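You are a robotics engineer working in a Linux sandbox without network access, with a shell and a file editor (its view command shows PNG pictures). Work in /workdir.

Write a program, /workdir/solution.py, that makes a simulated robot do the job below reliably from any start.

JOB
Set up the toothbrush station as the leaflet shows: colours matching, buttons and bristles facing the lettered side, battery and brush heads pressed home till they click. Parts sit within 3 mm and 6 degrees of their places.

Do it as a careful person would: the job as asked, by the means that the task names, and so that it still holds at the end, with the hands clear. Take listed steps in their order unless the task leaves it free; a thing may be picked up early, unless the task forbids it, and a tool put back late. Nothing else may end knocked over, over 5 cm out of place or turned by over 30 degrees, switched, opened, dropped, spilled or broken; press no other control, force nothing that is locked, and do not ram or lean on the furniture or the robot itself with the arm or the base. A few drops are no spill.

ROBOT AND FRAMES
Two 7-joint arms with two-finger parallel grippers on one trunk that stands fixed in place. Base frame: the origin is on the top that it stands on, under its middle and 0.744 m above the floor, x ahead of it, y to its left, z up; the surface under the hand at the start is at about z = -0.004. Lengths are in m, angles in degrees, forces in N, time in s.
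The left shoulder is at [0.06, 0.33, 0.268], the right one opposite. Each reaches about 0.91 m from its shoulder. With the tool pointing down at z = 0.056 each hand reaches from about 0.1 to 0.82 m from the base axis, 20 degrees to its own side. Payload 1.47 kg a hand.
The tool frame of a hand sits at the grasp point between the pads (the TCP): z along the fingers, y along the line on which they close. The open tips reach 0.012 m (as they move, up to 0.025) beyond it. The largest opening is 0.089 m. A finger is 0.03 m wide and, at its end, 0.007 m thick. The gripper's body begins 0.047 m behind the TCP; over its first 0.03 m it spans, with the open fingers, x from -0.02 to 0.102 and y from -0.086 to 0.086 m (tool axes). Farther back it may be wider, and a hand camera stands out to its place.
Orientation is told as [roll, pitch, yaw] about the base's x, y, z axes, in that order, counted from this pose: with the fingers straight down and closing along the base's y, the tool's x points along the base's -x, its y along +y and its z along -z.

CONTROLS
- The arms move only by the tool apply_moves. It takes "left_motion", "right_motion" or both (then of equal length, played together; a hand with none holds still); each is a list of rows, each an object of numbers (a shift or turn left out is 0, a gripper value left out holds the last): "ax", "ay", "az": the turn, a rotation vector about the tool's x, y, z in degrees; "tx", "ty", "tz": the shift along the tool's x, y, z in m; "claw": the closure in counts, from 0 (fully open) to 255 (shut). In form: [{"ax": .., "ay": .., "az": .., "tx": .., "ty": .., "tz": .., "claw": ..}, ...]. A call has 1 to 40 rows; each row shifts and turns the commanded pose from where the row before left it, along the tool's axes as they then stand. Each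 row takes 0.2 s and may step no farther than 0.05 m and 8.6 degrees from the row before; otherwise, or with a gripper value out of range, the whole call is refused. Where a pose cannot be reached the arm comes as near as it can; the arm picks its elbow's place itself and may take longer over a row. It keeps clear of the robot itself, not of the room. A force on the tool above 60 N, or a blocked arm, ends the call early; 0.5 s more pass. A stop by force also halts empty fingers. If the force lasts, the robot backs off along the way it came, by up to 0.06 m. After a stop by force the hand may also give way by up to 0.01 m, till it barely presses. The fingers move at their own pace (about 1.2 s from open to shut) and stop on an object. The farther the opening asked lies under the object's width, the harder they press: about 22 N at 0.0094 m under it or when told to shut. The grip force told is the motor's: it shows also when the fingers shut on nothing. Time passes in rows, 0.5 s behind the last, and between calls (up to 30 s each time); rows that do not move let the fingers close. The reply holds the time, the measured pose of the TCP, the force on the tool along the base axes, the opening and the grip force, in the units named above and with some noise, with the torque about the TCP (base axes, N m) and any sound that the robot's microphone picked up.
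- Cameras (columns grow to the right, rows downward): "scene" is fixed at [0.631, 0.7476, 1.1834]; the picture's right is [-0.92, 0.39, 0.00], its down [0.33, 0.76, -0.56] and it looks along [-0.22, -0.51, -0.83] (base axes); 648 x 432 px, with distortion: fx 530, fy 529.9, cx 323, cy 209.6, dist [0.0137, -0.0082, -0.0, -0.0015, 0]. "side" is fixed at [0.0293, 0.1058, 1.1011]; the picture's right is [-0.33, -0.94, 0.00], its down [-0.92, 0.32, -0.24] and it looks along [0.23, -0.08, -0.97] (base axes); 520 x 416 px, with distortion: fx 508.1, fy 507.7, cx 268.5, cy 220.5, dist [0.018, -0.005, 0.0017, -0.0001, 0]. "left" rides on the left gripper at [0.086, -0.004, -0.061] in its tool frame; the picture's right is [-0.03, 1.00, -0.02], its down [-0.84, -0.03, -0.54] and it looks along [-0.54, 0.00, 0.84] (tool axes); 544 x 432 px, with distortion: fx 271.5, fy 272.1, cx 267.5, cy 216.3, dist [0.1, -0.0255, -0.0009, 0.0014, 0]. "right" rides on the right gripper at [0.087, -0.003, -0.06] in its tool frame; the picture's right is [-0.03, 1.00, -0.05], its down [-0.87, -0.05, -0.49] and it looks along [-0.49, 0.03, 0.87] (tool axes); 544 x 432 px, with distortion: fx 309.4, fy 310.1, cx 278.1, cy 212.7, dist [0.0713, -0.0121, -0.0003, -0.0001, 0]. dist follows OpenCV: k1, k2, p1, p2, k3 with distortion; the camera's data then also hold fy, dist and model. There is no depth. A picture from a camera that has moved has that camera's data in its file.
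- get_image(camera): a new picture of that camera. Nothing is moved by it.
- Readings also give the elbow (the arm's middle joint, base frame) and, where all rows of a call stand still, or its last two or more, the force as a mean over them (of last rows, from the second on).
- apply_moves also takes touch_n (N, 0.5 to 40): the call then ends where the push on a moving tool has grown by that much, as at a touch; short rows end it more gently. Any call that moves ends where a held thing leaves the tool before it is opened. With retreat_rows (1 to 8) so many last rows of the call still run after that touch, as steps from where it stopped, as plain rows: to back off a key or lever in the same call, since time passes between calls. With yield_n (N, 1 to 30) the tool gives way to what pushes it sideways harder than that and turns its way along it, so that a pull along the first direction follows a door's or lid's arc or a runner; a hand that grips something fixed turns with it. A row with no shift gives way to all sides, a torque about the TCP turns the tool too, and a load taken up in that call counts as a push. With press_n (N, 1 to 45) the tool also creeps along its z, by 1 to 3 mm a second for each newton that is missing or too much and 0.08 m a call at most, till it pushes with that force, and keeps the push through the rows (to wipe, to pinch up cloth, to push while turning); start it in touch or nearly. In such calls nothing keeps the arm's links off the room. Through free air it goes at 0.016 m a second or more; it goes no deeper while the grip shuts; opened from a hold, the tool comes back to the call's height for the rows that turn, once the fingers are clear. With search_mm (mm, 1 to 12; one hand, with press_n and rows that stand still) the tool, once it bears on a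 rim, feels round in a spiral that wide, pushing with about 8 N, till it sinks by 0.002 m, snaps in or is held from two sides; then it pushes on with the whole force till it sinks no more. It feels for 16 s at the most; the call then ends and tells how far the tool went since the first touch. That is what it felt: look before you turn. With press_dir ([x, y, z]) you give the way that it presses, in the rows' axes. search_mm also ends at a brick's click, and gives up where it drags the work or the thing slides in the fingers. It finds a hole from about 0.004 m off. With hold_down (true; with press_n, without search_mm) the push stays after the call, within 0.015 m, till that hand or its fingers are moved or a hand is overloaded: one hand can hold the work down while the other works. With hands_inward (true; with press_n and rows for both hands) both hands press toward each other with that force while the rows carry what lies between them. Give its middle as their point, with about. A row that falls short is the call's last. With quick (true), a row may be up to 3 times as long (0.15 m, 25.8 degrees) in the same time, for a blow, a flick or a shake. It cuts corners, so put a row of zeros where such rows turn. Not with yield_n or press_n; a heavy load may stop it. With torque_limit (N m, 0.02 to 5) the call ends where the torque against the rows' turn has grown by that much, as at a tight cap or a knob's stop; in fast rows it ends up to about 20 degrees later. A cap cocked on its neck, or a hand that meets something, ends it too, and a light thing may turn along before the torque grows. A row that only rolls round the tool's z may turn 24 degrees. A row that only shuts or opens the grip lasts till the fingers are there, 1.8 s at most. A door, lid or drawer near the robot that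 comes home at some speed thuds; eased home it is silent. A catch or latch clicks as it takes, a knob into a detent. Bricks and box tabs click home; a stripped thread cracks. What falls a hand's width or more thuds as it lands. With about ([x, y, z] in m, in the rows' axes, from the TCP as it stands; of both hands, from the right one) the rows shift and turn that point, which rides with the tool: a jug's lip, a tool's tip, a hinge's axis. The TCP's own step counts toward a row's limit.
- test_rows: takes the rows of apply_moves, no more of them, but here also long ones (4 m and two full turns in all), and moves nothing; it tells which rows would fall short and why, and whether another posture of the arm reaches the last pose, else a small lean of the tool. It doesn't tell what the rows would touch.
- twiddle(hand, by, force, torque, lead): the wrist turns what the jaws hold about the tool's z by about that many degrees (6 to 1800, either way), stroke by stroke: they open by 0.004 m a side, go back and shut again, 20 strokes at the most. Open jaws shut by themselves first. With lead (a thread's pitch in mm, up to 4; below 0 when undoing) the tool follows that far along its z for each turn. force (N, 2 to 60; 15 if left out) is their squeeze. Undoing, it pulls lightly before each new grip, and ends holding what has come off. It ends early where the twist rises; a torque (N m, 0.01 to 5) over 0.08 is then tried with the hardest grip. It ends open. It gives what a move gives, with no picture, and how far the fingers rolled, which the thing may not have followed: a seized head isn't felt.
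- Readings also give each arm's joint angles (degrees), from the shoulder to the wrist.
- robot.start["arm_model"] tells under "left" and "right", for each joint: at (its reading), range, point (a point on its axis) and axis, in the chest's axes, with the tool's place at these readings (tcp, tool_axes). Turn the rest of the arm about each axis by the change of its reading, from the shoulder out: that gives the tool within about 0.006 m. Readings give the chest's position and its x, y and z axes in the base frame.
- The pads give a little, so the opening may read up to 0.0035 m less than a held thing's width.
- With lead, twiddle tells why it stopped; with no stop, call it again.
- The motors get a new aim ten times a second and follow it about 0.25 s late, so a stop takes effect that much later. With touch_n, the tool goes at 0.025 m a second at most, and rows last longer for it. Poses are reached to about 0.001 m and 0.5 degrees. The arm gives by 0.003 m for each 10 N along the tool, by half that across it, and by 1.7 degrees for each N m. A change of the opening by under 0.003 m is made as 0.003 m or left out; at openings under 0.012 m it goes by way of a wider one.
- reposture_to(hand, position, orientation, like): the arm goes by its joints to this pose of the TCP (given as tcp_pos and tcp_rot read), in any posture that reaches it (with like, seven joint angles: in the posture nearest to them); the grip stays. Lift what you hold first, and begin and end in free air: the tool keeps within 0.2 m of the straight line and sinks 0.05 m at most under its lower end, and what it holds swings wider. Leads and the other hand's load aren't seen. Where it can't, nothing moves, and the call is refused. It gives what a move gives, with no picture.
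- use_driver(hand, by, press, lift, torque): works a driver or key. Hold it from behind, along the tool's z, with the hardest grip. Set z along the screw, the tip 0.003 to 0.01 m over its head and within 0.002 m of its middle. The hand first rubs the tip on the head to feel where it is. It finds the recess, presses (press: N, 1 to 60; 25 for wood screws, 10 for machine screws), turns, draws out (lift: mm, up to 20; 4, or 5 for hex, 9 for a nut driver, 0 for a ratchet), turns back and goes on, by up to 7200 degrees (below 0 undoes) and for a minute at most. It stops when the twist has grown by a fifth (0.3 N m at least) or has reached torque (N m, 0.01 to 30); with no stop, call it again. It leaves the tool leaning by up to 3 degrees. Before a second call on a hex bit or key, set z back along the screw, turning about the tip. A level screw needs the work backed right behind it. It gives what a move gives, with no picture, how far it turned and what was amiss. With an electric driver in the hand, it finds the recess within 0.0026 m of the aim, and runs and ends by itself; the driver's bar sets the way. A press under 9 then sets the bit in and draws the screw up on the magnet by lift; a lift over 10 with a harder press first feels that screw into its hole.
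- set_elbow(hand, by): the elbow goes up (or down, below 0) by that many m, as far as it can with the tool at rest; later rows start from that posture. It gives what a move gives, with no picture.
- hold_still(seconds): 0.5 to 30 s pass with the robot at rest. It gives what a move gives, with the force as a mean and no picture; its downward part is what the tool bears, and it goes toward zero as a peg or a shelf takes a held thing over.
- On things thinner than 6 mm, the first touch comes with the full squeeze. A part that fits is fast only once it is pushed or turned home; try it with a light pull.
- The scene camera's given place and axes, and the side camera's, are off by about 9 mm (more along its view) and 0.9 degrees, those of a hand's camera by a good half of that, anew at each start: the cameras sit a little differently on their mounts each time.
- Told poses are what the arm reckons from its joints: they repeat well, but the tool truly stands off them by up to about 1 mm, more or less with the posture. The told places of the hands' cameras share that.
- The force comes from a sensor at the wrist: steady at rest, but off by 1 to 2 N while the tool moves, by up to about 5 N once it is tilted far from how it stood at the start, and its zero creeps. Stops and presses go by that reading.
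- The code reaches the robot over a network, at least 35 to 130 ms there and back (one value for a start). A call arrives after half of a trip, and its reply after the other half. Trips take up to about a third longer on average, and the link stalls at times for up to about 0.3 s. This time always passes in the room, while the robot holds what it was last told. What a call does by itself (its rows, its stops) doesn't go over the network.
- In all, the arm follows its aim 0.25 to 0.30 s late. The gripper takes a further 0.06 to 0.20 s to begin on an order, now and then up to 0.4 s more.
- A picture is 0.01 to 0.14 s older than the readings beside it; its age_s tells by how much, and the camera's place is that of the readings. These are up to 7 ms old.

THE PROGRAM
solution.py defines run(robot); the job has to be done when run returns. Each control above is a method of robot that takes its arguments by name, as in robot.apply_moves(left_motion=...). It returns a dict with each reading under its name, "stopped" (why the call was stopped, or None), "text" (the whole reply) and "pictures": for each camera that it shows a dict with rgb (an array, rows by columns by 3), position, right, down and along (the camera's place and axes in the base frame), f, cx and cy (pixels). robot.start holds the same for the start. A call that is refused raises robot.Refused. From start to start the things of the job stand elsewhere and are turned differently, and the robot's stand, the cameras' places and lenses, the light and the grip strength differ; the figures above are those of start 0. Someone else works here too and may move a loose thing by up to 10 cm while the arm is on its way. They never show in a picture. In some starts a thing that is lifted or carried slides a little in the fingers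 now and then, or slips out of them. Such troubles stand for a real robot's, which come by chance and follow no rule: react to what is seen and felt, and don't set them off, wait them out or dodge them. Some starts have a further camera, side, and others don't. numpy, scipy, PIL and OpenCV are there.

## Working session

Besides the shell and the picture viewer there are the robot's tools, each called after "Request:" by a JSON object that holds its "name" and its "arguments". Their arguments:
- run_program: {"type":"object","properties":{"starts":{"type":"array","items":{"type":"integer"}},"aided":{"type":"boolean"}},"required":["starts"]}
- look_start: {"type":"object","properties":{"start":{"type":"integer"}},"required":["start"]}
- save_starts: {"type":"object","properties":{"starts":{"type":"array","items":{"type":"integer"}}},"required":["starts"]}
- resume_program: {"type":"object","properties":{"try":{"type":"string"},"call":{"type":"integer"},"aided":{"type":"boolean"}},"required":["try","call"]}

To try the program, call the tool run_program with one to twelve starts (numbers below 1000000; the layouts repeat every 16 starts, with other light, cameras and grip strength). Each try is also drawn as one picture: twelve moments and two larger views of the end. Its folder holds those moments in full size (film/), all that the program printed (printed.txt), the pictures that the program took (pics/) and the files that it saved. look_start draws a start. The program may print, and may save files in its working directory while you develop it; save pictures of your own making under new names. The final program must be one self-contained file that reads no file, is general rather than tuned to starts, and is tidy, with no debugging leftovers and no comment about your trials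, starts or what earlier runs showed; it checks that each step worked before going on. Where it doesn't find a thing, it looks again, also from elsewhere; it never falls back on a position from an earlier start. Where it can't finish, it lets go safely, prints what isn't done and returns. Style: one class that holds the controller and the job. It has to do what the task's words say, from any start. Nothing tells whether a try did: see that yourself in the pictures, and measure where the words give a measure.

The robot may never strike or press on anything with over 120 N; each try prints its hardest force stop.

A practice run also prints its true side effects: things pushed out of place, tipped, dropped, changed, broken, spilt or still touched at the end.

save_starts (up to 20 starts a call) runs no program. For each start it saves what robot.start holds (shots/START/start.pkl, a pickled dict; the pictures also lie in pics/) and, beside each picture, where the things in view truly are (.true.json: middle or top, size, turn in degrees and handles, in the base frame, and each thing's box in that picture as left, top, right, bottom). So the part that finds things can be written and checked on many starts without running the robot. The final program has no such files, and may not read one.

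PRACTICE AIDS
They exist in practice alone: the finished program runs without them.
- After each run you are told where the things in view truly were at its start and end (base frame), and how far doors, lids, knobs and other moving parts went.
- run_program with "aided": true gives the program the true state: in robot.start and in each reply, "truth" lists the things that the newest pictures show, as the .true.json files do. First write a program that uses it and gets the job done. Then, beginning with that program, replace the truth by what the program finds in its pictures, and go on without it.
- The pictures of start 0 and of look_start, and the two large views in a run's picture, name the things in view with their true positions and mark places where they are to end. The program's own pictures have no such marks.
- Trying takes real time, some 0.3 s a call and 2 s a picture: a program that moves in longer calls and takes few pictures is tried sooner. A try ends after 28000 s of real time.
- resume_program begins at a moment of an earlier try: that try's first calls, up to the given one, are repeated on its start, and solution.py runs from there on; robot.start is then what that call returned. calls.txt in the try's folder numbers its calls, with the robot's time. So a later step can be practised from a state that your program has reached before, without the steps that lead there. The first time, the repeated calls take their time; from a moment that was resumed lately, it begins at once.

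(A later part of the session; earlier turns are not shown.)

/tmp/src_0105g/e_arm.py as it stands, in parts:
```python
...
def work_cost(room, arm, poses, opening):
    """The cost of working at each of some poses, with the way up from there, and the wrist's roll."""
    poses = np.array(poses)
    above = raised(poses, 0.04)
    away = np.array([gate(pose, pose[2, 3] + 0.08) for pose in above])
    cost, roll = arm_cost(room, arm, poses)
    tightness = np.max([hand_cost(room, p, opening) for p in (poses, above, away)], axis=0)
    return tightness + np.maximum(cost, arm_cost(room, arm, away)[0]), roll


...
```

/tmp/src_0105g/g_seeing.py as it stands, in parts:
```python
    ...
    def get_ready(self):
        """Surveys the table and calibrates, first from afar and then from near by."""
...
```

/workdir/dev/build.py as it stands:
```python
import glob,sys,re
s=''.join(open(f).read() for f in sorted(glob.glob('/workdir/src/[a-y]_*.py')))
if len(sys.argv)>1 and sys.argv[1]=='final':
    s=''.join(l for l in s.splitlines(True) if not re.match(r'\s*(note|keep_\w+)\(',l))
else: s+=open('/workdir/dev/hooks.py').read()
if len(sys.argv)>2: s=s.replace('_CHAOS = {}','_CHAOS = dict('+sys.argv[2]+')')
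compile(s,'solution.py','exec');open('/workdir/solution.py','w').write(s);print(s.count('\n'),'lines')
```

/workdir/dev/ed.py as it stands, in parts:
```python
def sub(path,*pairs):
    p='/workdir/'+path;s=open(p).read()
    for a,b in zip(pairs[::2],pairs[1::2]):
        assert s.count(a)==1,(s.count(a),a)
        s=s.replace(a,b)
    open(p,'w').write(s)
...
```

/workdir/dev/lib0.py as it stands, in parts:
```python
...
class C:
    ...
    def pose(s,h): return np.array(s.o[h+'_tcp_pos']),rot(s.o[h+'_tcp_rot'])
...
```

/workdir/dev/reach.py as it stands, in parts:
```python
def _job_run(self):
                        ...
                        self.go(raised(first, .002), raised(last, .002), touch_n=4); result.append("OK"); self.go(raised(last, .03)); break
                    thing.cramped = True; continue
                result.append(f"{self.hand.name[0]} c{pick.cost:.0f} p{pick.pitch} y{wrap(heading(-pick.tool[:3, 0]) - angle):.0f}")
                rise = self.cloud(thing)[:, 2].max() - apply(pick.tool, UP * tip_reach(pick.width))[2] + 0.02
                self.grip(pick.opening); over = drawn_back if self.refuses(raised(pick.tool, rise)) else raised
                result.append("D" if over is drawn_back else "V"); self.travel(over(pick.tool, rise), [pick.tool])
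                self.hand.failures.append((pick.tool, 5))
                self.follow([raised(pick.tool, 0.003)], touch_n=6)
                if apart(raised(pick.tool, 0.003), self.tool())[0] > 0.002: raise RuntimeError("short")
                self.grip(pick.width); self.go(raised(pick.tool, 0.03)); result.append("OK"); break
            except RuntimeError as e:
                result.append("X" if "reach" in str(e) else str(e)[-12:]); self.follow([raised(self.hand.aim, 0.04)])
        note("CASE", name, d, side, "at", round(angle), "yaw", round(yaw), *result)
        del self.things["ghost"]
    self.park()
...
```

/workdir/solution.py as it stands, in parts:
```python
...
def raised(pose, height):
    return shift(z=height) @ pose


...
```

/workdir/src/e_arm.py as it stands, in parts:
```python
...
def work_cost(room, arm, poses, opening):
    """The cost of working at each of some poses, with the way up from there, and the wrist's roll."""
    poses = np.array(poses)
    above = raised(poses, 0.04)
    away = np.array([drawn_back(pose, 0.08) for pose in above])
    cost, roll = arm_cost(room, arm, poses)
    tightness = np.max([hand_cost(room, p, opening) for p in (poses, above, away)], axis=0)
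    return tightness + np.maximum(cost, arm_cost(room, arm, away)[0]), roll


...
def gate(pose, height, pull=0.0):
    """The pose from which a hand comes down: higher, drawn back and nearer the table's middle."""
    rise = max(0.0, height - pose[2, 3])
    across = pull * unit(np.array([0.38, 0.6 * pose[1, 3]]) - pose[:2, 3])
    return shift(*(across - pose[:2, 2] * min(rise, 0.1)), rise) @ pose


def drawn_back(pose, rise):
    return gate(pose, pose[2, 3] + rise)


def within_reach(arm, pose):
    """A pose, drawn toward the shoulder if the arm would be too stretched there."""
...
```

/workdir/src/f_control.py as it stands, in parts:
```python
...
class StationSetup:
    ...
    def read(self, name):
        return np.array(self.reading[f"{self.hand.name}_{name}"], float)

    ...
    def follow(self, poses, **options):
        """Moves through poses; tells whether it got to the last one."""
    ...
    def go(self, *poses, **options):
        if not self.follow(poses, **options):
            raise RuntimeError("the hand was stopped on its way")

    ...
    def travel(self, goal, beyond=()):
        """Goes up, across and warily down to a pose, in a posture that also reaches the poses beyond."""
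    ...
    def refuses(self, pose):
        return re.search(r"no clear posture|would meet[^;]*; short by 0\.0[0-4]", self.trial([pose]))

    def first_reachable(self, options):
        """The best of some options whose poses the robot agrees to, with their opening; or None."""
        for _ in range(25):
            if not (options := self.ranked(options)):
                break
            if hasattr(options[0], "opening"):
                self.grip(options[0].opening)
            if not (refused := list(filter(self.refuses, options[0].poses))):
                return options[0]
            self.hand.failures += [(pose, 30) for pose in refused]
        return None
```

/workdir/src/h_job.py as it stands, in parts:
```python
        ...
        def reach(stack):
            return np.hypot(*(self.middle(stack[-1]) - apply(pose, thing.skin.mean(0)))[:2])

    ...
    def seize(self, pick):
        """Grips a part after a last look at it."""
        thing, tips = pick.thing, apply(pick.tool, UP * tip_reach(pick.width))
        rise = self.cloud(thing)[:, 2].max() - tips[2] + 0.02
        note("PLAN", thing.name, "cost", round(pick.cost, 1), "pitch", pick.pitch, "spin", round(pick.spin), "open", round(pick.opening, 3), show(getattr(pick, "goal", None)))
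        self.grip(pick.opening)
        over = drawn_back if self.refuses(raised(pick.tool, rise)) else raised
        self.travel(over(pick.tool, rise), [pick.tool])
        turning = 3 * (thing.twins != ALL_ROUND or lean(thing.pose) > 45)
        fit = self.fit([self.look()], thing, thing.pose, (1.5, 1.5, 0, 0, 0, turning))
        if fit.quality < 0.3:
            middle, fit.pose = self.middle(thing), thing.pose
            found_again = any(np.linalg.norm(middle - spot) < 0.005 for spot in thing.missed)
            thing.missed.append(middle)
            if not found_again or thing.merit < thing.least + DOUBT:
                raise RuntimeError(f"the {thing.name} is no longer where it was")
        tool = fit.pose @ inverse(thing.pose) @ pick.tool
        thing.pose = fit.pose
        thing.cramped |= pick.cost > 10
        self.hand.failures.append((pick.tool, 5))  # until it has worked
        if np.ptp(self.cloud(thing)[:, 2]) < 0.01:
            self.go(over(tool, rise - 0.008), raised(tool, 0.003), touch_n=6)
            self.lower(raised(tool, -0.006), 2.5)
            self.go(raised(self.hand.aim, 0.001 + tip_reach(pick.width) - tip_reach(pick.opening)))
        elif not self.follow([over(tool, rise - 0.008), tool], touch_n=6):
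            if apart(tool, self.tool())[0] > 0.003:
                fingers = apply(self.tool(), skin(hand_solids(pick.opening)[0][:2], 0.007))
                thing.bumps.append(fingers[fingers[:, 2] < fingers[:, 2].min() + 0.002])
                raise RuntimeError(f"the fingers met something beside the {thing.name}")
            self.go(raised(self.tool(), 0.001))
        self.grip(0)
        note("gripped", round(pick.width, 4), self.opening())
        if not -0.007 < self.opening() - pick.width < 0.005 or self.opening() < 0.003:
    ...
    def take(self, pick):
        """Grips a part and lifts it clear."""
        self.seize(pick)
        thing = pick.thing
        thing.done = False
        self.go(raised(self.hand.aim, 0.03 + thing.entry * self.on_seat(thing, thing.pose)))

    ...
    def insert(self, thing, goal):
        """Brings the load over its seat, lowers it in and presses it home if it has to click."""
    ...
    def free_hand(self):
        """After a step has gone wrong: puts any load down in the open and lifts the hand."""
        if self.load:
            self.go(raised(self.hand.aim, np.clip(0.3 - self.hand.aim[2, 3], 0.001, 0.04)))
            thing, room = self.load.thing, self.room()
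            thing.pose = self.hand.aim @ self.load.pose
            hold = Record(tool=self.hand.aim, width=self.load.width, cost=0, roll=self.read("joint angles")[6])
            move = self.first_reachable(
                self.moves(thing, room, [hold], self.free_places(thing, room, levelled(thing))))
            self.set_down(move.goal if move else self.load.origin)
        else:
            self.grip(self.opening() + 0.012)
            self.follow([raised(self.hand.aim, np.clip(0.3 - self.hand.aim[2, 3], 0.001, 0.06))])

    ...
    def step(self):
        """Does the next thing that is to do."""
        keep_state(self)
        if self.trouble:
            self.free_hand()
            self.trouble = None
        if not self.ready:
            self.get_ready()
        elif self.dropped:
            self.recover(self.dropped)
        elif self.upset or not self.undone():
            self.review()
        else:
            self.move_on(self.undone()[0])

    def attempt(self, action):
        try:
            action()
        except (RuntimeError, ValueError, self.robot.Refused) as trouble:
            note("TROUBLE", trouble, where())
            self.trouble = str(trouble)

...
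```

```bash
cd /workdir && grep CASE runs/030_start0/log.txt | cut -c1-220 | head -30; sed -n 150,290p src/g_seeing.py
```

```text
[161 260] CASE timer 0.088 -1 at 24 yaw -63 none l c16 p53 y-18 V OK
[195 318] CASE blue collar 0.084 -1 at -10 yaw -15 none none
[224 375] CASE floss 0.095 -1 at 13 yaw 34 none l c15 p42 y34 V OK
[241 423] CASE battery 0.11 -1 at 17 yaw 54 r c7 p-36 y-126 V OK
[338 658] CASE blue collar 0.094 -1 at 36 yaw -55 l c16 p-36 y170 V X l c18 p53 y-10 D d on its way l c19 p53 y-25 D X r c16 p-36 y170 D d on its way r c17 p-36 y155 D d on its way r c20 p53 y-10 D d on its way
[434 898] CASE floss 0.11 -1 at -19 yaw -29 none r c4 p-36 y151 V short r c4 p-36 y151 V short r c4 p-36 y151 V short r c4 p-36 y151 V short none drag c2 lean45 g on its way
[492 1054] CASE blue collar 0.105 -1 at -7 yaw 29 l c8 p-30 y-151 D d on its way l c10 p-30 y-166 D d on its way l c15 p53 y29 D OK
[543 1131] CASE timer 0.088 -1 at 21 yaw 42 none l c18 p53 y-18 V OK
[623 1462] CASE blue collar 0.084 -1 at -57 yaw 57 none none drag c4 lean45 g on its way none drag c4 lean45 g on its way none drag c8 lean45 g on its way none drag c8 lean45 g on its way none drag c10 lean45 d on its wa
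[638 1502] CASE battery 0.11 -1 at 29 yaw 21 r c6 p-36 y-159 V OK
[751 1779] CASE blue collar 0.094 -1 at 29 yaw -18 l c10 p-30 y177 D d on its way l c10 p-30 y177 D short r c13 p-36 y177 D d on its way r c16 p-36 y162 D d on its way r c20 p53 y-3 D d on its way l c17 p53 y-3 D d on it
[846 2023] CASE blue collar 0.105 -1 at 4 yaw 7 l c8 p-30 y-173 V d on its way l c8 p-30 y-158 D d on its way l c9 p-30 y-143 D d on its way l c8 p-30 y-173 V d on its way l c8 p-30 y-158 D d on its way l c9 p-30 y-143 D
[922 2099] CASE timer 0.088 -1 at -1 yaw -37 none none
[980 2174] CASE blue collar 0.084 -1 at 2 yaw 64 none none drag c4 lean45 X none
[1049 2416] CASE floss 0.095 -1 at -50 yaw -7 r c6 p-36 y173 V short r c6 p-36 y173 V short r c15 p53 y-7 V g on its way r c6 p-36 y173 V short r c18 p42 y-7 V short none
[1150 2674] CASE blue collar 0.094 -1 at -4 yaw -57 none l c12 p-30 y-177 D d on its way l c17 p53 y18 D short l c12 p-30 y-177 D d on its way l c19 p53 y33 D short none drag c4 lean45 OK
[1169 2712] CASE floss 0.11 -1 at 27 yaw 59 r c4 p-36 y149 V OK
            for other in self.things.values():
                if other.done and thing.name in (other.name, other.carrier, self.things[other.carrier].carrier):
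                    other.pose = change @ other.pose

    def resting_places(self, thing, views, region):
        """Each way in which a part may rest: the views to use, the area, the height and the pose."""
        slim = thing.spins == OPPOSITE
        rests = thing.rests[:1] if slim and not thing.fell else thing.rests
        taken = np.vstack([np.zeros(3), *map(self.cloud, self.others(thing, self.base))])
        region = (region & (gaps(self.heights < 0.02) < 0.02) & (GROUND[..., 0] < self.depth) & TABLE
                  & ~footprint(taken, 0.45 * np.ptp(thing.skin[:, :2], axis=0).min()))
        station = gaps(footprint(self.cloud(self.base), 0.004))
        levels = [(views, region & (station > 0), lift) for lift in thing.lifts]
        if thing.fell and (region & (station == 0)).any():
            bare = [self.deck_view(view, thing) for view in views]
            levels += [(bare, region & (station < 0.03), lift) for lift in LEDGES]
        for (seen, area, lift), rotation in itertools.product(levels, rests):
            if slim and lean(rotation) > 45:  # white rims look much like it
                area = area & (gaps(PLATES | (self.heights > 0.02)) > 0.011)
            elif slim and lift > DECK:
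                continue
            floor = self.level + lift * MM * self.scale
            yield seen, area, lift, resting(thing, rotation, self.scale, floor * UP)

    def search(self, thing, views, region, least=0.0):
        """The pose of the best sighting of a part in a region, on the table or the station, or None."""
        best, most = None, max(least, thing.least)
        known = [(spot, -0.09) for spot in thing.missed] + [(spot, DOUBT / 2) for spot in thing.last_seen]
        for seen, area, lift, rest in self.resting_places(thing, views, region):
            lying = lean(rest) > 45
            if lift in LEDGES and most > thing.least + 1.5 * DOUBT:
                break
            if lying and not thing.fell and thing.spins == ALL_ROUND and most > thing.least + 1.5 * DOUBT:
                break
            if lying:
                odds = -0.04 - 0.05 * (lift >= DECK) - 0.05 * (lift > DECK)
            else:  # a white part has less contrast where it has fallen than on its tray
                odds = 0.1 * (thing.fell and thing.spins == OPPOSITE)
            uneven = lift in LEDGES or (lying and thing.spins != SQUARE)
            for fit in sightings(seen, thing, self.scale, area, rest, uneven):
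                middle = self.middle(altered(thing, pose=fit.pose))
                merit = fit.quality + fit.vote + odds
                merit += sum(bonus * ramp(np.linalg.norm(middle - spot), 0.035, 0.012) for spot, bonus in known)
                if merit > most:
                    best, most, thing.merit = fit.pose, merit, merit
                    thing.last_seen = [middle] if merit > thing.least + DOUBT else thing.last_seen
        note("search", thing.name, [v.index for v in views], round(most, 2), show(best))
        return best

    def map_clutter(self, views):
        """Maps what else stands on the table, from views of all of it."""
        robot = footprint(self.trunk[self.trunk[:, 2] < 0.02], 0.05)
        kit = footprint(np.vstack([self.cloud(thing) for thing in self.others()]), 0.012)
        self.heights = clutter(views, self.level, robot | kit)
        ahead = (np.abs(GROUND - (0.525, 0)) < (0.175, 0.35)).all(2)
        leaflet_foot = GROUND[ahead & (self.heights > 0.02) & (self.heights < 0.1), 0]
        if len(leaflet_foot):  # the wall stands right behind the leaflet
            self.depth = np.clip(np.percentile(leaflet_foot, 20) + 0.17, 0.63, 0.77)
        keep_map(self)

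    def close_views(self, thing, farther=0.0):
        """Two near views of a part, from its front if it has one; four if it fell by the station."""
        middle = self.middle(thing)
        far = 0.15 + 0.55 * thing.skin[:, 2].max() + farther
        yaw = heading(-self.hand.aim[:3, 0])
        if len(thing.twins) == 1 and lean(thing.pose) < 45:
            yaws = heading(thing.pose[:3, 1]) + np.array([-35, 35])
        elif thing.mark and thing.mark[2][2] and lean(thing.pose) > 45:
            yaws = heading(thing.pose[:3, 2]) + np.array([0, 180])
        else:
            yaws = [yaw, yaw - 60 * np.sign(self.read("joint angles")[6]) * self.hand.arm.side]
        sights = [(wanted, 35) for wanted in sorted(yaws, key=lambda wanted: abs(wrap(wanted - yaw)))]
        if thing.fell and self.by_station(thing, 0.03) and not self.on_seat(thing, thing.pose):
            sights += [(yaws[0] + 90, 5), (np.mean(yaws) + 180, 30)]
        return [self.look_at(middle, far, wanted + 20 * self.variation, tilt, thing) for wanted, tilt in sights]

    def check_neighbours(self, views, thing):
        """Searches round a part for others that are in doubt or are no longer where they were."""
        for other in self.undone():
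            found = None
            if other is not thing and other.pose is not None and apart(other.pose, thing.pose)[0] < 0.2:
                fit = self.fit(views, other, other.pose, (2, 2, 0, 0, 0, 0))
                if fit.share > 0.8 and fit.quality < 0.25:
                    found = self.search(other, views, footprint(self.cloud(other), 0.15))
            elif other is not thing and other.merit < other.least + DOUBT:
                found = self.search(other, views, footprint(self.cloud(thing), 0.15), other.merit)
            other.pose = other.pose if found is None else found

    def close_in(self, thing):
        """Finds a loose part from near by; where it has been moved, first from farther off."""
        farther = 0.0
        for index in range(7):
            self.use_nearer(thing.pose[:3, 3])
            before, views = self.cloud(thing), self.close_views(thing, farther)
            if thing.fell and self.by_station(thing, 0.03):
                self.refit(views, self.base, (6, 6, 0, 0, 0, 3))
            found = self.search(thing, views, footprint(before, 0.15 + farther / 2))
            if found is None:
                farther, thing.fell = farther + 0.1, thing.fell or thing.merit > thing.least + DOUBT
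                if farther > 0.25:
                    break
                continue
            turned = len(thing.twins) == 1 and lean(found) < 45 and apart(thing.pose, found)[1] > 30
            thing.pose = found
            if not farther and (index > 2 or not turned) and np.hypot(*(self.cloud(thing) - before).mean(0)[:2]) < 0.03:
                thing.merit += DOUBT / 2 * (not thing.last_seen)
                thing.last_seen = [self.middle(thing)]
                self.check_neighbours(views, thing)
                return True
            farther = 0.0
        return False

    def face_bristles(self, thing):
        """Looks straight at a standing head's bristles, which show best how it is turned."""
        bristles = apply(thing.pose, thing.beacons[0][1] * self.scale)
        view = self.look_at(bristles, 0.135, heading(thing.pose[:3, 1]), 38, thing)
        for _ in range(2):
            fit = self.fit([view], thing, thing.pose, (1, 1, 0, 0, 0, 3))
            thing.pose = fit.pose if fit.quality > 0.3 else thing.pose

    def locate(self, thing):
        """Finds a loose part near where it was, or else anywhere on the table."""
        if thing.pose is not None and self.close_in(thing):
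            return
        views = self.overview()
        self.refit(views, self.base, (6, 6, 0, 0, 0, 3), [find_base(views, self.level)])
        thing.pose = self.search(thing, views, ~footprint(np.reshape(thing.missed[-1:], (-1, 3)), 0.03))
        if thing.pose is not None:
            if self.close_in(thing):
                self.map_clutter(views)
                return
            thing.missed.append(self.middle(thing))
        # Next time it is sought between the parts on the station first.
        thing.pose, thing.fell, thing.merit = self.base.pose @ shift(0.08 * self.variation, 0.01), True, 0.0
        raise RuntimeError(f"the {thing.name} is not in sight")
```

View /workdir/runs/030_start0/film.png

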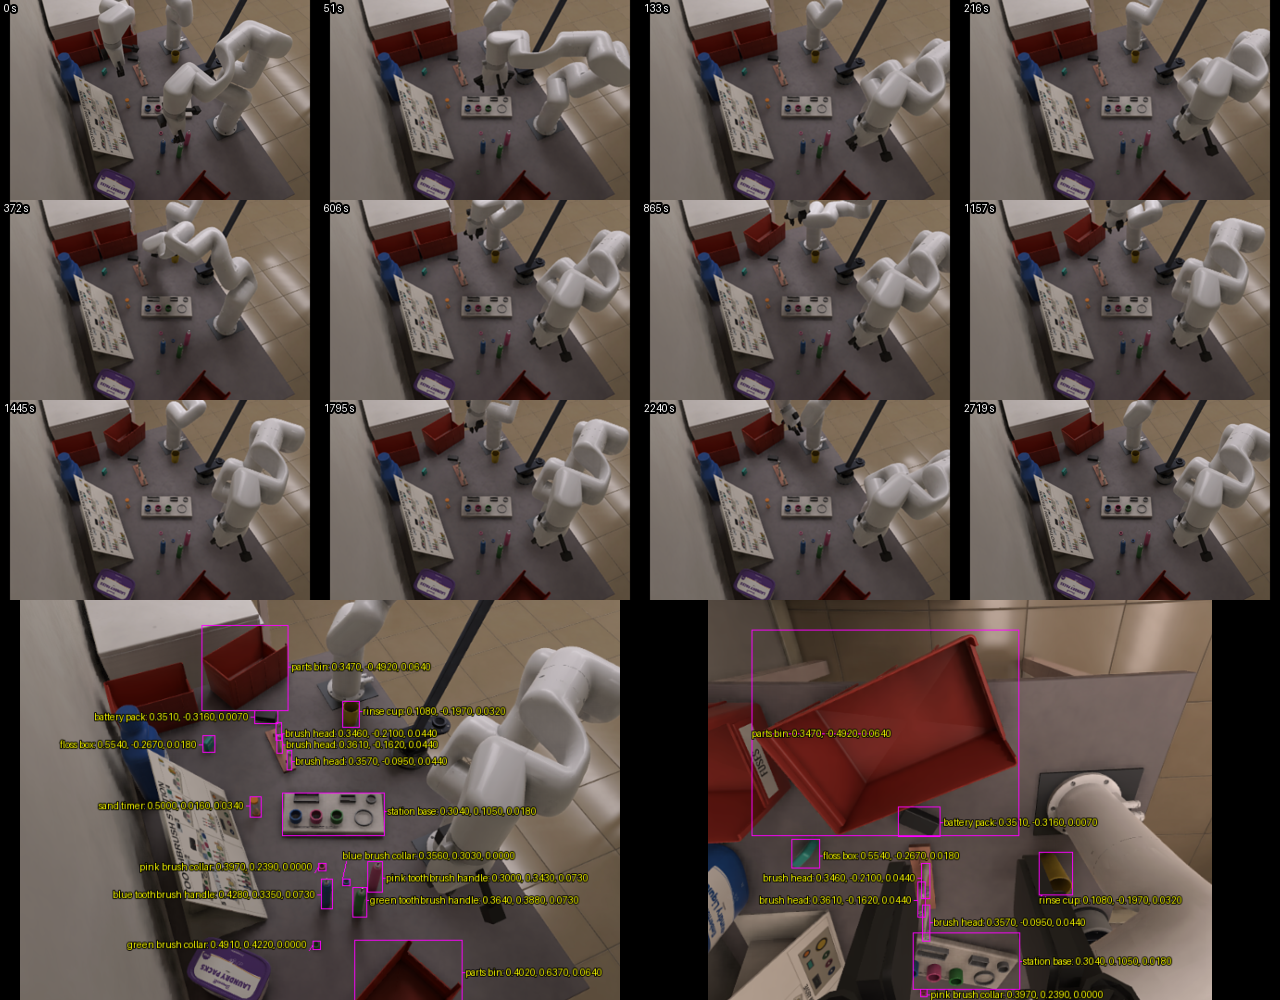

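```bash
cd /workdir && python - <<'E'
import sys; sys.path.insert(0,'dev')
from ed import *
sub('src/e_arm.py','''def drawn_back(pose, rise):
    return gate(pose, pose[2, 3] + rise)


''','','[drawn_back(pose, 0.08) for pose in above]','[gate(pose, pose[2, 3] + 0.08) for pose in above]')
sub('src/f_control.py','''    def first_reachable(self''','''    def over(self, pose, rise):
        """The pose so far over another one, drawn back if the robot itself is in the way."""
        return gate(pose, pose[2, 3] + rise) if self.refuses(raised(pose, rise)) else raised(pose, rise)

    def first_reachable(self''')
sub('src/h_job.py','''        over = drawn_back if self.refuses(raised(pick.tool, rise)) else raised
        self.travel(over(pick.tool, rise), [pick.tool])
''','''        self.travel(self.over(pick.tool, rise), [pick.tool])
''','self.go(over(tool, rise - 0.008), raised','self.go(self.over(tool, rise - 0.008), raised',
'self.follow([over(tool, rise - 0.008), tool]','self.follow([self.over(tool, rise - 0.008), tool]',
'self.go(raised(self.hand.aim, 0.03 + thing.entry','self.go(self.over(self.hand.aim, 0.03 + thing.entry',
'self.go(raised(self.hand.aim, np.clip(0.3 - self.hand.aim[2, 3], 0.001, 0.04)))','self.go(self.over(self.hand.aim, np.clip(0.3 - self.hand.aim[2, 3], 0.001, 0.04)))',
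'self.follow([raised(self.hand.aim, np.clip(0.3 - self.hand.aim[2, 3], 0.001, 0.06))])','self.follow([self.over(self.hand.aim, np.clip(0.3 - self.hand.aim[2, 3], 0.001, 0.06))])')
sub('dev/reach.py','''over = drawn_back if self.refuses(raised(pick.tool, rise)) else raised
                result.append("D" if over is drawn_back else "V"); self.travel(over(pick.tool, rise), [pick.tool])''','''result.append("D" if self.refuses(raised(pick.tool, rise)) else "V"); self.travel(self.over(pick.tool, rise), [pick.tool])''',
'self.go(raised(pick.tool, 0.03))','self.go(self.over(pick.tool, 0.03))','self.follow([raised(self.hand.aim, 0.04)])','self.follow([self.over(self.hand.aim, 0.04)])',
'    self.get_ready()\n','    while not self.ready: self.attempt(self.step)\n','raise RuntimeError("short")','raise RuntimeError("touch" if self.reading["stopped"] else "short")')
E
sed -n 60,150p src/g_seeing.py; python dev/build.py && cat dev/reach.py >> solution.py && python -c "import ast;ast.parse(open('solution.py').read())"
```

```text
        """The solids that are joined to a thing at this pose, in its frame."""
        if thing is self.base:
            return []
        solids = [altered(solid, at=solid.at + other.seat) for other in self.parts
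                  if other.done and other.carrier == thing.name for solid in other.solids]
        if self.on_seat(thing, pose) and apart(pose, self.seat_of(thing, pose))[0] < 0.005:
            solids += [altered(solid, at=solid.at - thing.seat, backdrop=True)
                       for solid in self.things[thing.carrier].solids]
        return solids

    def fit(self, views, thing, pose, spread, pivot=None, yaw=0.0):
        """Fits a thing to what the others leave in sight; the spread's axes are turned by yaw."""
        frame, solids = turn("z", yaw), thing.solids + self.company(thing, pose)
        turned = [altered(self.uncovered(view, thing, pose), pose=inverse(frame) @ view.pose)
                  for view in views]
        pivot = thing.skin.mean(0) * self.scale if pivot is None else pivot
        fit = fit_pose(turned, solids, inverse(frame) @ pose, self.scale, spread, pivot)
        keep_fit(self, views, thing, solids, pose, frame @ fit.pose, fit)
        return altered(fit, pose=frame @ fit.pose)

    def overview(self):
        """Views of the whole table."""
        views, offset = [], 0.04 * self.variation
        for name in sorted(SIDES, key=lambda name: name != self.hand.name):
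            self.use(name)
            side = SIDES[name]
            for x, y in ((0.24, 0.47), (0.5, 0.45), (0.5, 0.16), (0.21, 0.16)):
                point = np.array([x + abs(offset) / 2, (y + offset) * side, 0])
                self.travel(self.viewing(point, 0.47, -90 * side, 0))
                self.grip(WIDEST)
                views.append(self.look())
        return views

    def base_views(self, sights):
        """Views of the base by both hands; a sight is a point on it, a distance, a yaw and a tilt."""
        views = []
        for name in sorted(SIDES, key=lambda name: name != self.hand.name):
            self.use(name)
            for point, far, yaw, tilt in sights:
                point = apply(self.base.pose, np.array(point) * MM)
                views.append(self.look_at(point, far, yaw * SIDES[name], tilt))
        return views

    def calibrate_on(self, views, reaches):
        """Finds the base's pose, the kit's size, the table's height and the cameras' true mounts."""
        result = calibrate([self.uncovered(view, self.base) for view in views],
                           self.base.pose, self.scale,
                           {name: hand.correction for name, hand in self.hands.items()}, reaches)
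        note("calibration", result.pose[:3, 3], heading(result.pose[:3, 0]).round(1), round(result.scale, 4), round(result.quality, 2), [(untwist(c) * [1e3, 1e3, 1e3, 57.3, 57.3, 57.3]).round(1) for c in result.corrections.values()])
        if result.quality < 0.45:
            raise RuntimeError("the station base is not seen clearly")
        self.base.pose, self.scale, self.level = result.pose, result.scale, result.pose[2, 3]
        for name, correction in result.corrections.items():
            self.hands[name].correction = correction
        for view in views:
            view.pose = view.told @ result.corrections[view.hand]

    def get_ready(self):
        """Surveys the table and calibrates, first from afar and then from near by."""
        for self.hand in self.hands.values():
            self.go(gate(self.hand.aim, 0.4))
            if not self.reposture(self.parking(self.hand)):
                self.park()
        views = self.overview()
        self.base.pose = find_base(views, self.level)
        if self.base.pose is None:
            raise RuntimeError("the station base is not in sight")
        over = self.base_views([((0, 0, 0), 0.385, -100, 28), ((0, 0, 0), 0.345, -180, 8),
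                                ((0, 0, 0), 0.385, -260, 28)])
        self.calibrate_on(views + over, (16, 12, 6, 3))
        self.map_clutter(views + over)
        for thing in sorted(self.parts, key=lambda thing: thing.least):
            thing.pose = self.search(thing, views + over, True)
        self.map_clutter(views + over)
        points = sorted([(-95, 10, 35), (-30, 0, 35), (35, 10, 35)], key=lambda p: -apply(self.base.pose, p)[1])
        near = self.base_views([(points[0], 0.16, -110, 35), (points[1], 0.2, -180, 20),
                                (points[2], 0.16, -250, 35)])
        self.calibrate_on(over + near, (5, 3, 2, 2))
        self.ready = True
        for thing in sorted(self.parts, key=lambda thing: -thing.merit):
            if thing.pose is not None and thing.merit < thing.least + DOUBT and not self.close_in(thing):
                thing.missed.append(self.middle(thing))
                thing.pose, thing.merit = None, 0.0
        keep_map(self)

    def refit(self, views, thing, spread, starts=()):
        """Corrects the pose of the base or of a seated part, and of all that it carries."""
        fit = best_fit(self.fit(views, thing, pose, spread) for pose in (thing.pose, *starts) if pose is not None)
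        if fit.quality > 0.25:
            change = fit.pose @ inverse(thing.pose)
            for other in self.things.values():
2207 lines
```

Request:
{"name": "run_program", "arguments": {"starts": [0,10], "aided": true}}

```text
start 0: the program ran to its end; ended at 1291 s after 752 calls; force stops 0; side effects: none; picture: runs/031_start0/film.png
truly, at the start (base frame, m): station base middle [0.304, 0.105, 0.018], turned 156.0 degrees; blue toothbrush handle middle [0.428, 0.335, 0.073], turned -89.0 degrees; blue brush collar middle [0.356, 0.303, 0.0], turned -144.0 degrees; pink toothbrush handle middle [0.3, 0.343, 0.073], turned -93.0 degrees; pink brush collar middle [0.397, 0.239, 0.0], turned -41.0 degrees; green toothbrush handle middle [0.364, 0.388, 0.073], turned -118.0 degrees; green brush collar middle [0.491, 0.422, 0.0], turned 120.0 degrees; floss box middle [0.554, -0.267, 0.018], turned 42.0 degrees; sand timer middle [0.5, 0.016, 0.034], turned -173.0 degrees; rinse cup middle [0.108, -0.197, 0.032], turned -134.0 degrees; brush head middle [0.357, -0.095, 0.044], turned -109.0 degrees; brush head middle [0.361, -0.162, 0.044], turned -73.0 degrees; brush head middle [0.346, -0.21, 0.044], turned -86.0 degrees; battery pack middle [0.351, -0.316, 0.007], turned 148.0 degrees; lid middle [0.73, -0.21, 0.263], turned -102.0 degrees; leaflet middle [0.663, 0.107, 0.127], turned -92.0 degrees
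truly, at the end (base frame, m): station base middle [0.304, 0.105, 0.018], turned 156.0 degrees; blue toothbrush handle middle [0.428, 0.335, 0.073], turned -89.0 degrees; blue brush collar middle [0.356, 0.303, 0.0], turned -144.0 degrees; pink toothbrush handle middle [0.3, 0.343, 0.073], turned -93.0 degrees; pink brush collar middle [0.397, 0.239, 0.0], turned -41.0 degrees; green toothbrush handle middle [0.364, 0.388, 0.073], turned -118.0 degrees; green brush collar middle [0.491, 0.422, 0.0], turned 120.0 degrees; floss box middle [0.554, -0.267, 0.018], turned 42.0 degrees; sand timer middle [0.5, 0.016, 0.034], turned -173.0 degrees; rinse cup middle [0.206, -0.201, 0.032], turned -131.0 degrees; brush head middle [0.357, -0.095, 0.044], turned -109.0 degrees; brush head middle [0.361, -0.162, 0.044], turned -73.0 degrees; brush head middle [0.346, -0.21, 0.044], turned -86.0 degrees; battery pack middle [0.351, -0.316, 0.007], turned 148.0 degrees; parts bin middle [0.411, -0.451, 0.064], turned -90.0 degrees; parts bin middle [0.402, 0.637, 0.064], turned -67.0 degrees

start 10: the program ran to its end; ended at 1482 s after 763 calls; force stops 0; side effects: none; picture: runs/031_start10/film.png
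truly, at the start (base frame, m): station base middle [0.329, 0.063, 0.02], turned -90.0 degrees; blue toothbrush handle middle [0.452, 0.402, 0.078], turned -126.0 degrees; blue brush collar middle [0.228, 0.288, 0.001], turned 71.0 degrees; pink toothbrush handle middle [0.275, 0.257, 0.078], turned -75.0 degrees; green toothbrush handle middle [0.359, 0.339, 0.078], turned -119.0 degrees; green brush collar middle [0.469, 0.084, 0.001], turned -63.0 degrees; floss box middle [0.151, -0.092, 0.02], turned 143.0 degrees; sand timer middle [0.477, -0.254, 0.037], turned 34.0 degrees; rinse cup middle [0.537, -0.268, 0.035], turned 108.0 degrees; brush head middle [0.358, -0.174, 0.048], turned -81.0 degrees; brush head middle [0.344, -0.207, 0.048], turned -105.0 degrees; brush head middle [0.352, -0.251, 0.048], turned -76.0 degrees; battery pack middle [0.152, 0.004, 0.008], turned -33.0 degrees; lid middle [0.665, -0.318, 0.264], turned -46.0 degrees; laundry detergent middle [0.665, -0.318, 0.139], turned -46.0 degrees; leaflet middle [0.61, 0.067, 0.129], turned -90.0 degrees
truly, at the end (base frame, m): station base middle [0.275, 0.046, 0.02], turned -87.0 degrees; blue toothbrush handle middle [0.452, 0.402, 0.078], turned -126.0 degrees; blue brush collar middle [0.228, 0.288, 0.001], turned 71.0 degrees; pink toothbrush handle middle [0.275, 0.257, 0.078], turned -75.0 degrees; pink brush collar middle [0.125, 0.461, 0.001], turned -6.0 degrees; green toothbrush handle middle [0.359, 0.339, 0.078], turned -119.0 degrees; green brush collar middle [0.469, 0.084, 0.001], turned -63.0 degrees; floss box middle [0.151, -0.092, 0.02], turned 143.0 degrees; sand timer middle [0.477, -0.254, 0.037], turned 34.0 degrees; rinse cup middle [0.537, -0.268, 0.035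], turned 108.0 degrees; brush head middle [0.358, -0.174, 0.048], turned -81.0 degrees; brush head middle [0.344, -0.207, 0.048], turned -105.0 degrees; brush head middle [0.352, -0.251, 0.048], turned -76.0 degrees; battery pack middle [0.152, 0.004, 0.008], turned -33.0 degrees; parts bin middle [0.393, -0.486, 0.059], turned -83.0 degrees; parts bin middle [0.396, 0.578, 0.059], turned -100.0 degrees
```

```bash
cd /workdir && grep -h "CASE\|TROUBLE\|calibration" runs/031_start*/log.txt | cut -c1-200 | head -60
```

```text
[68 78] calibration [ 0.3038  0.1044 -0.0037] 156.2 0.9396 0.79 [array([ -1.8,   3.3, -13.1,   0.5,  -0.6,  -0.6]), array([ 0.1, -1.8,  8.7, -0.3,  0. , -0.2])]
[100 147] calibration [ 0.3038  0.1044 -0.0034] 156.5 0.9414 0.79 [array([ -2.1,   2.5, -13.7,   0.3,  -0.5,  -0.8]), array([-0.4, -2. ,  7.9, -0.4,  0.1, -0.5])]
[206 319] CASE timer 0.088 -1 at 24 yaw -63 none l c16 p53 y-18 V OK
[240 372] CASE blue collar 0.084 -1 at -10 yaw -15 none none
[271 432] CASE floss 0.095 -1 at 13 yaw 34 none l c15 p42 y34 V OK
[293 479] CASE battery 0.11 -1 at 17 yaw 54 r c7 p-36 y-126 V OK
[315 525] CASE blue collar 0.094 -1 at 36 yaw -55 l c15 p-30 y170 D OK
[358 597] CASE floss 0.11 -1 at -19 yaw -29 none r c5 p-36 y151 V OK
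[377 654] CASE blue collar 0.105 -1 at -7 yaw 29 l c8 p-30 y-151 D OK
[430 728] CASE timer 0.088 -1 at 21 yaw 42 none l c18 p53 y-18 V OK
[449 778] CASE blue collar 0.084 -1 at -57 yaw 57 r c19 p-36 y177 D OK
[483 857] CASE battery 0.11 -1 at 29 yaw 21 r c6 p-36 y-159 V touch l c4 p-30 y-159 V OK
[506 909] CASE blue collar 0.094 -1 at 29 yaw -18 l c10 p-30 y177 D OK
[529 965] CASE blue collar 0.105 -1 at 4 yaw 7 l c8 p-30 y-173 D OK
[606 1035] CASE timer 0.088 -1 at -1 yaw -37 none none
[654 1088] CASE blue collar 0.084 -1 at 2 yaw 64 none none
[670 1119] CASE floss 0.095 -1 at -50 yaw -7 r c4 p-36 y173 V OK
[712 1204] CASE blue collar 0.094 -1 at -4 yaw -57 none l c12 p-30 y-177 D OK
[750 1283] CASE floss 0.11 -1 at 27 yaw 59 r c4 p-36 y149 V touch l c2 p-30 y149 V OK
[68 80] calibration [ 0.3295  0.063  -0.0018] -89.7 0.9979 0.71 [array([-3.2, -1.4, -1.1,  0. , -0.1,  0.2]), array([-1.7,  2.9, -1.9, -0.4,  0.1, -0.1])]
[100 157] calibration [ 0.3295  0.063  -0.0017] -89.4 0.9997 0.35 [array([-4.1, -1.8, -1.8, -0.1,  0.1, -0.1]), array([-2.1,  2.4, -2.6, -0.5,  0.2, -0.4])]
[100 157] TROUBLE the station base is not seen clearly attempt>step>get_ready>calibrate_on
[168 230] calibration [ 0.2756  0.0462 -0.0022] -86.7 0.998 0.7 [array([-3.4, -0.8, -1.2,  0.1, -0. ,  0.2]), array([-1.4,  2.5, -1.8, -0.5,  0. , -0.1])]
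[200 302] calibration [ 0.2754  0.0461 -0.0014] -87.1 0.9998 0.68 [array([-3.9, -0.3, -2. ,  0.1,  0. ,  0.6]), array([-2.1,  2.9, -2.8, -0.5,  0.1,  0.3])]
[273 412] CASE timer 0.088 -1 at 27 yaw 1 none l c9 p-36 y-164 V OK
[291 448] CASE blue collar 0.084 -1 at -38 yaw -70 none none
[309 480] CASE floss 0.095 -1 at -5 yaw 87 l c14 p-15 y177 V OK
[328 528] CASE battery 0.11 -1 at 14 yaw 2 r c3 p-36 y-178 V OK
[344 572] CASE blue collar 0.094 -1 at -54 yaw -72 r c14 p-36 y-177 D OK
[361 610] CASE floss 0.11 -1 at 54 yaw 69 r c4 p-36 y159 V OK
[380 655] CASE blue collar 0.105 -1 at 48 yaw 74 l c8 p-30 y164 D OK
[414 711] CASE timer 0.088 -1 at 39 yaw 0 l c10 p-36 y-180 V OK
[443 763] CASE blue collar 0.084 -1 at 54 yaw 30 l c19 p-36 y-180 D OK
[467 817] CASE floss 0.095 -1 at -23 yaw 16 none none drag c3 lean45 OK
[483 868] CASE battery 0.11 -1 at -32 yaw 18 none none drag c2 lean45 OK
[534 985] CASE blue collar 0.094 -1 at -30 yaw -39 r c19 p-36 y141 D short none r c18 p-36 y171 D OK
[551 1024] CASE floss 0.11 -1 at 36 yaw -11 r c3 p-36 y169 V OK
[570 1075] CASE blue collar 0.105 -1 at 38 yaw 47 l c7 p-30 y167 D OK
[635 1191] CASE timer 0.088 -1 at 48 yaw -61 r c6 p-36 y-166 V short none r c14 p53 y-1 V OK
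[653 1239] CASE blue collar 0.084 -1 at -55 yaw 30 r c18 p-36 y-180 D OK
[670 1280] CASE floss 0.095 -1 at -53 yaw -48 r c9 p-36 y132 V OK
[691 1326] CASE battery 0.11 -1 at 17 yaw -72 X r c5 p-36 y-162 V OK
[728 1402] CASE blue collar 0.094 -1 at -20 yaw 44 none r c18 p-36 y149 D OK
[745 1439] CASE floss 0.11 -1 at 53 yaw -8 r c3 p-36 y172 V OK
[761 1476] CASE blue collar 0.105 -1 at 50 yaw -24 r c11 p-36 y-174 V OK
```

```bash
cd /workdir && cp -r src /tmp/src_0105h && python dev/build.py final && cp solution.py /tmp/final_b.py && python -m pyflakes solution.py 2>&1 | head; grep -n "note(\|keep_\|truth\|open(" solution.py | head; diff /tmp/final_a.py solution.py | grep -c '^[<>]'
```

```text
2111 lines
python3.13: No module named pyflakes
61
```

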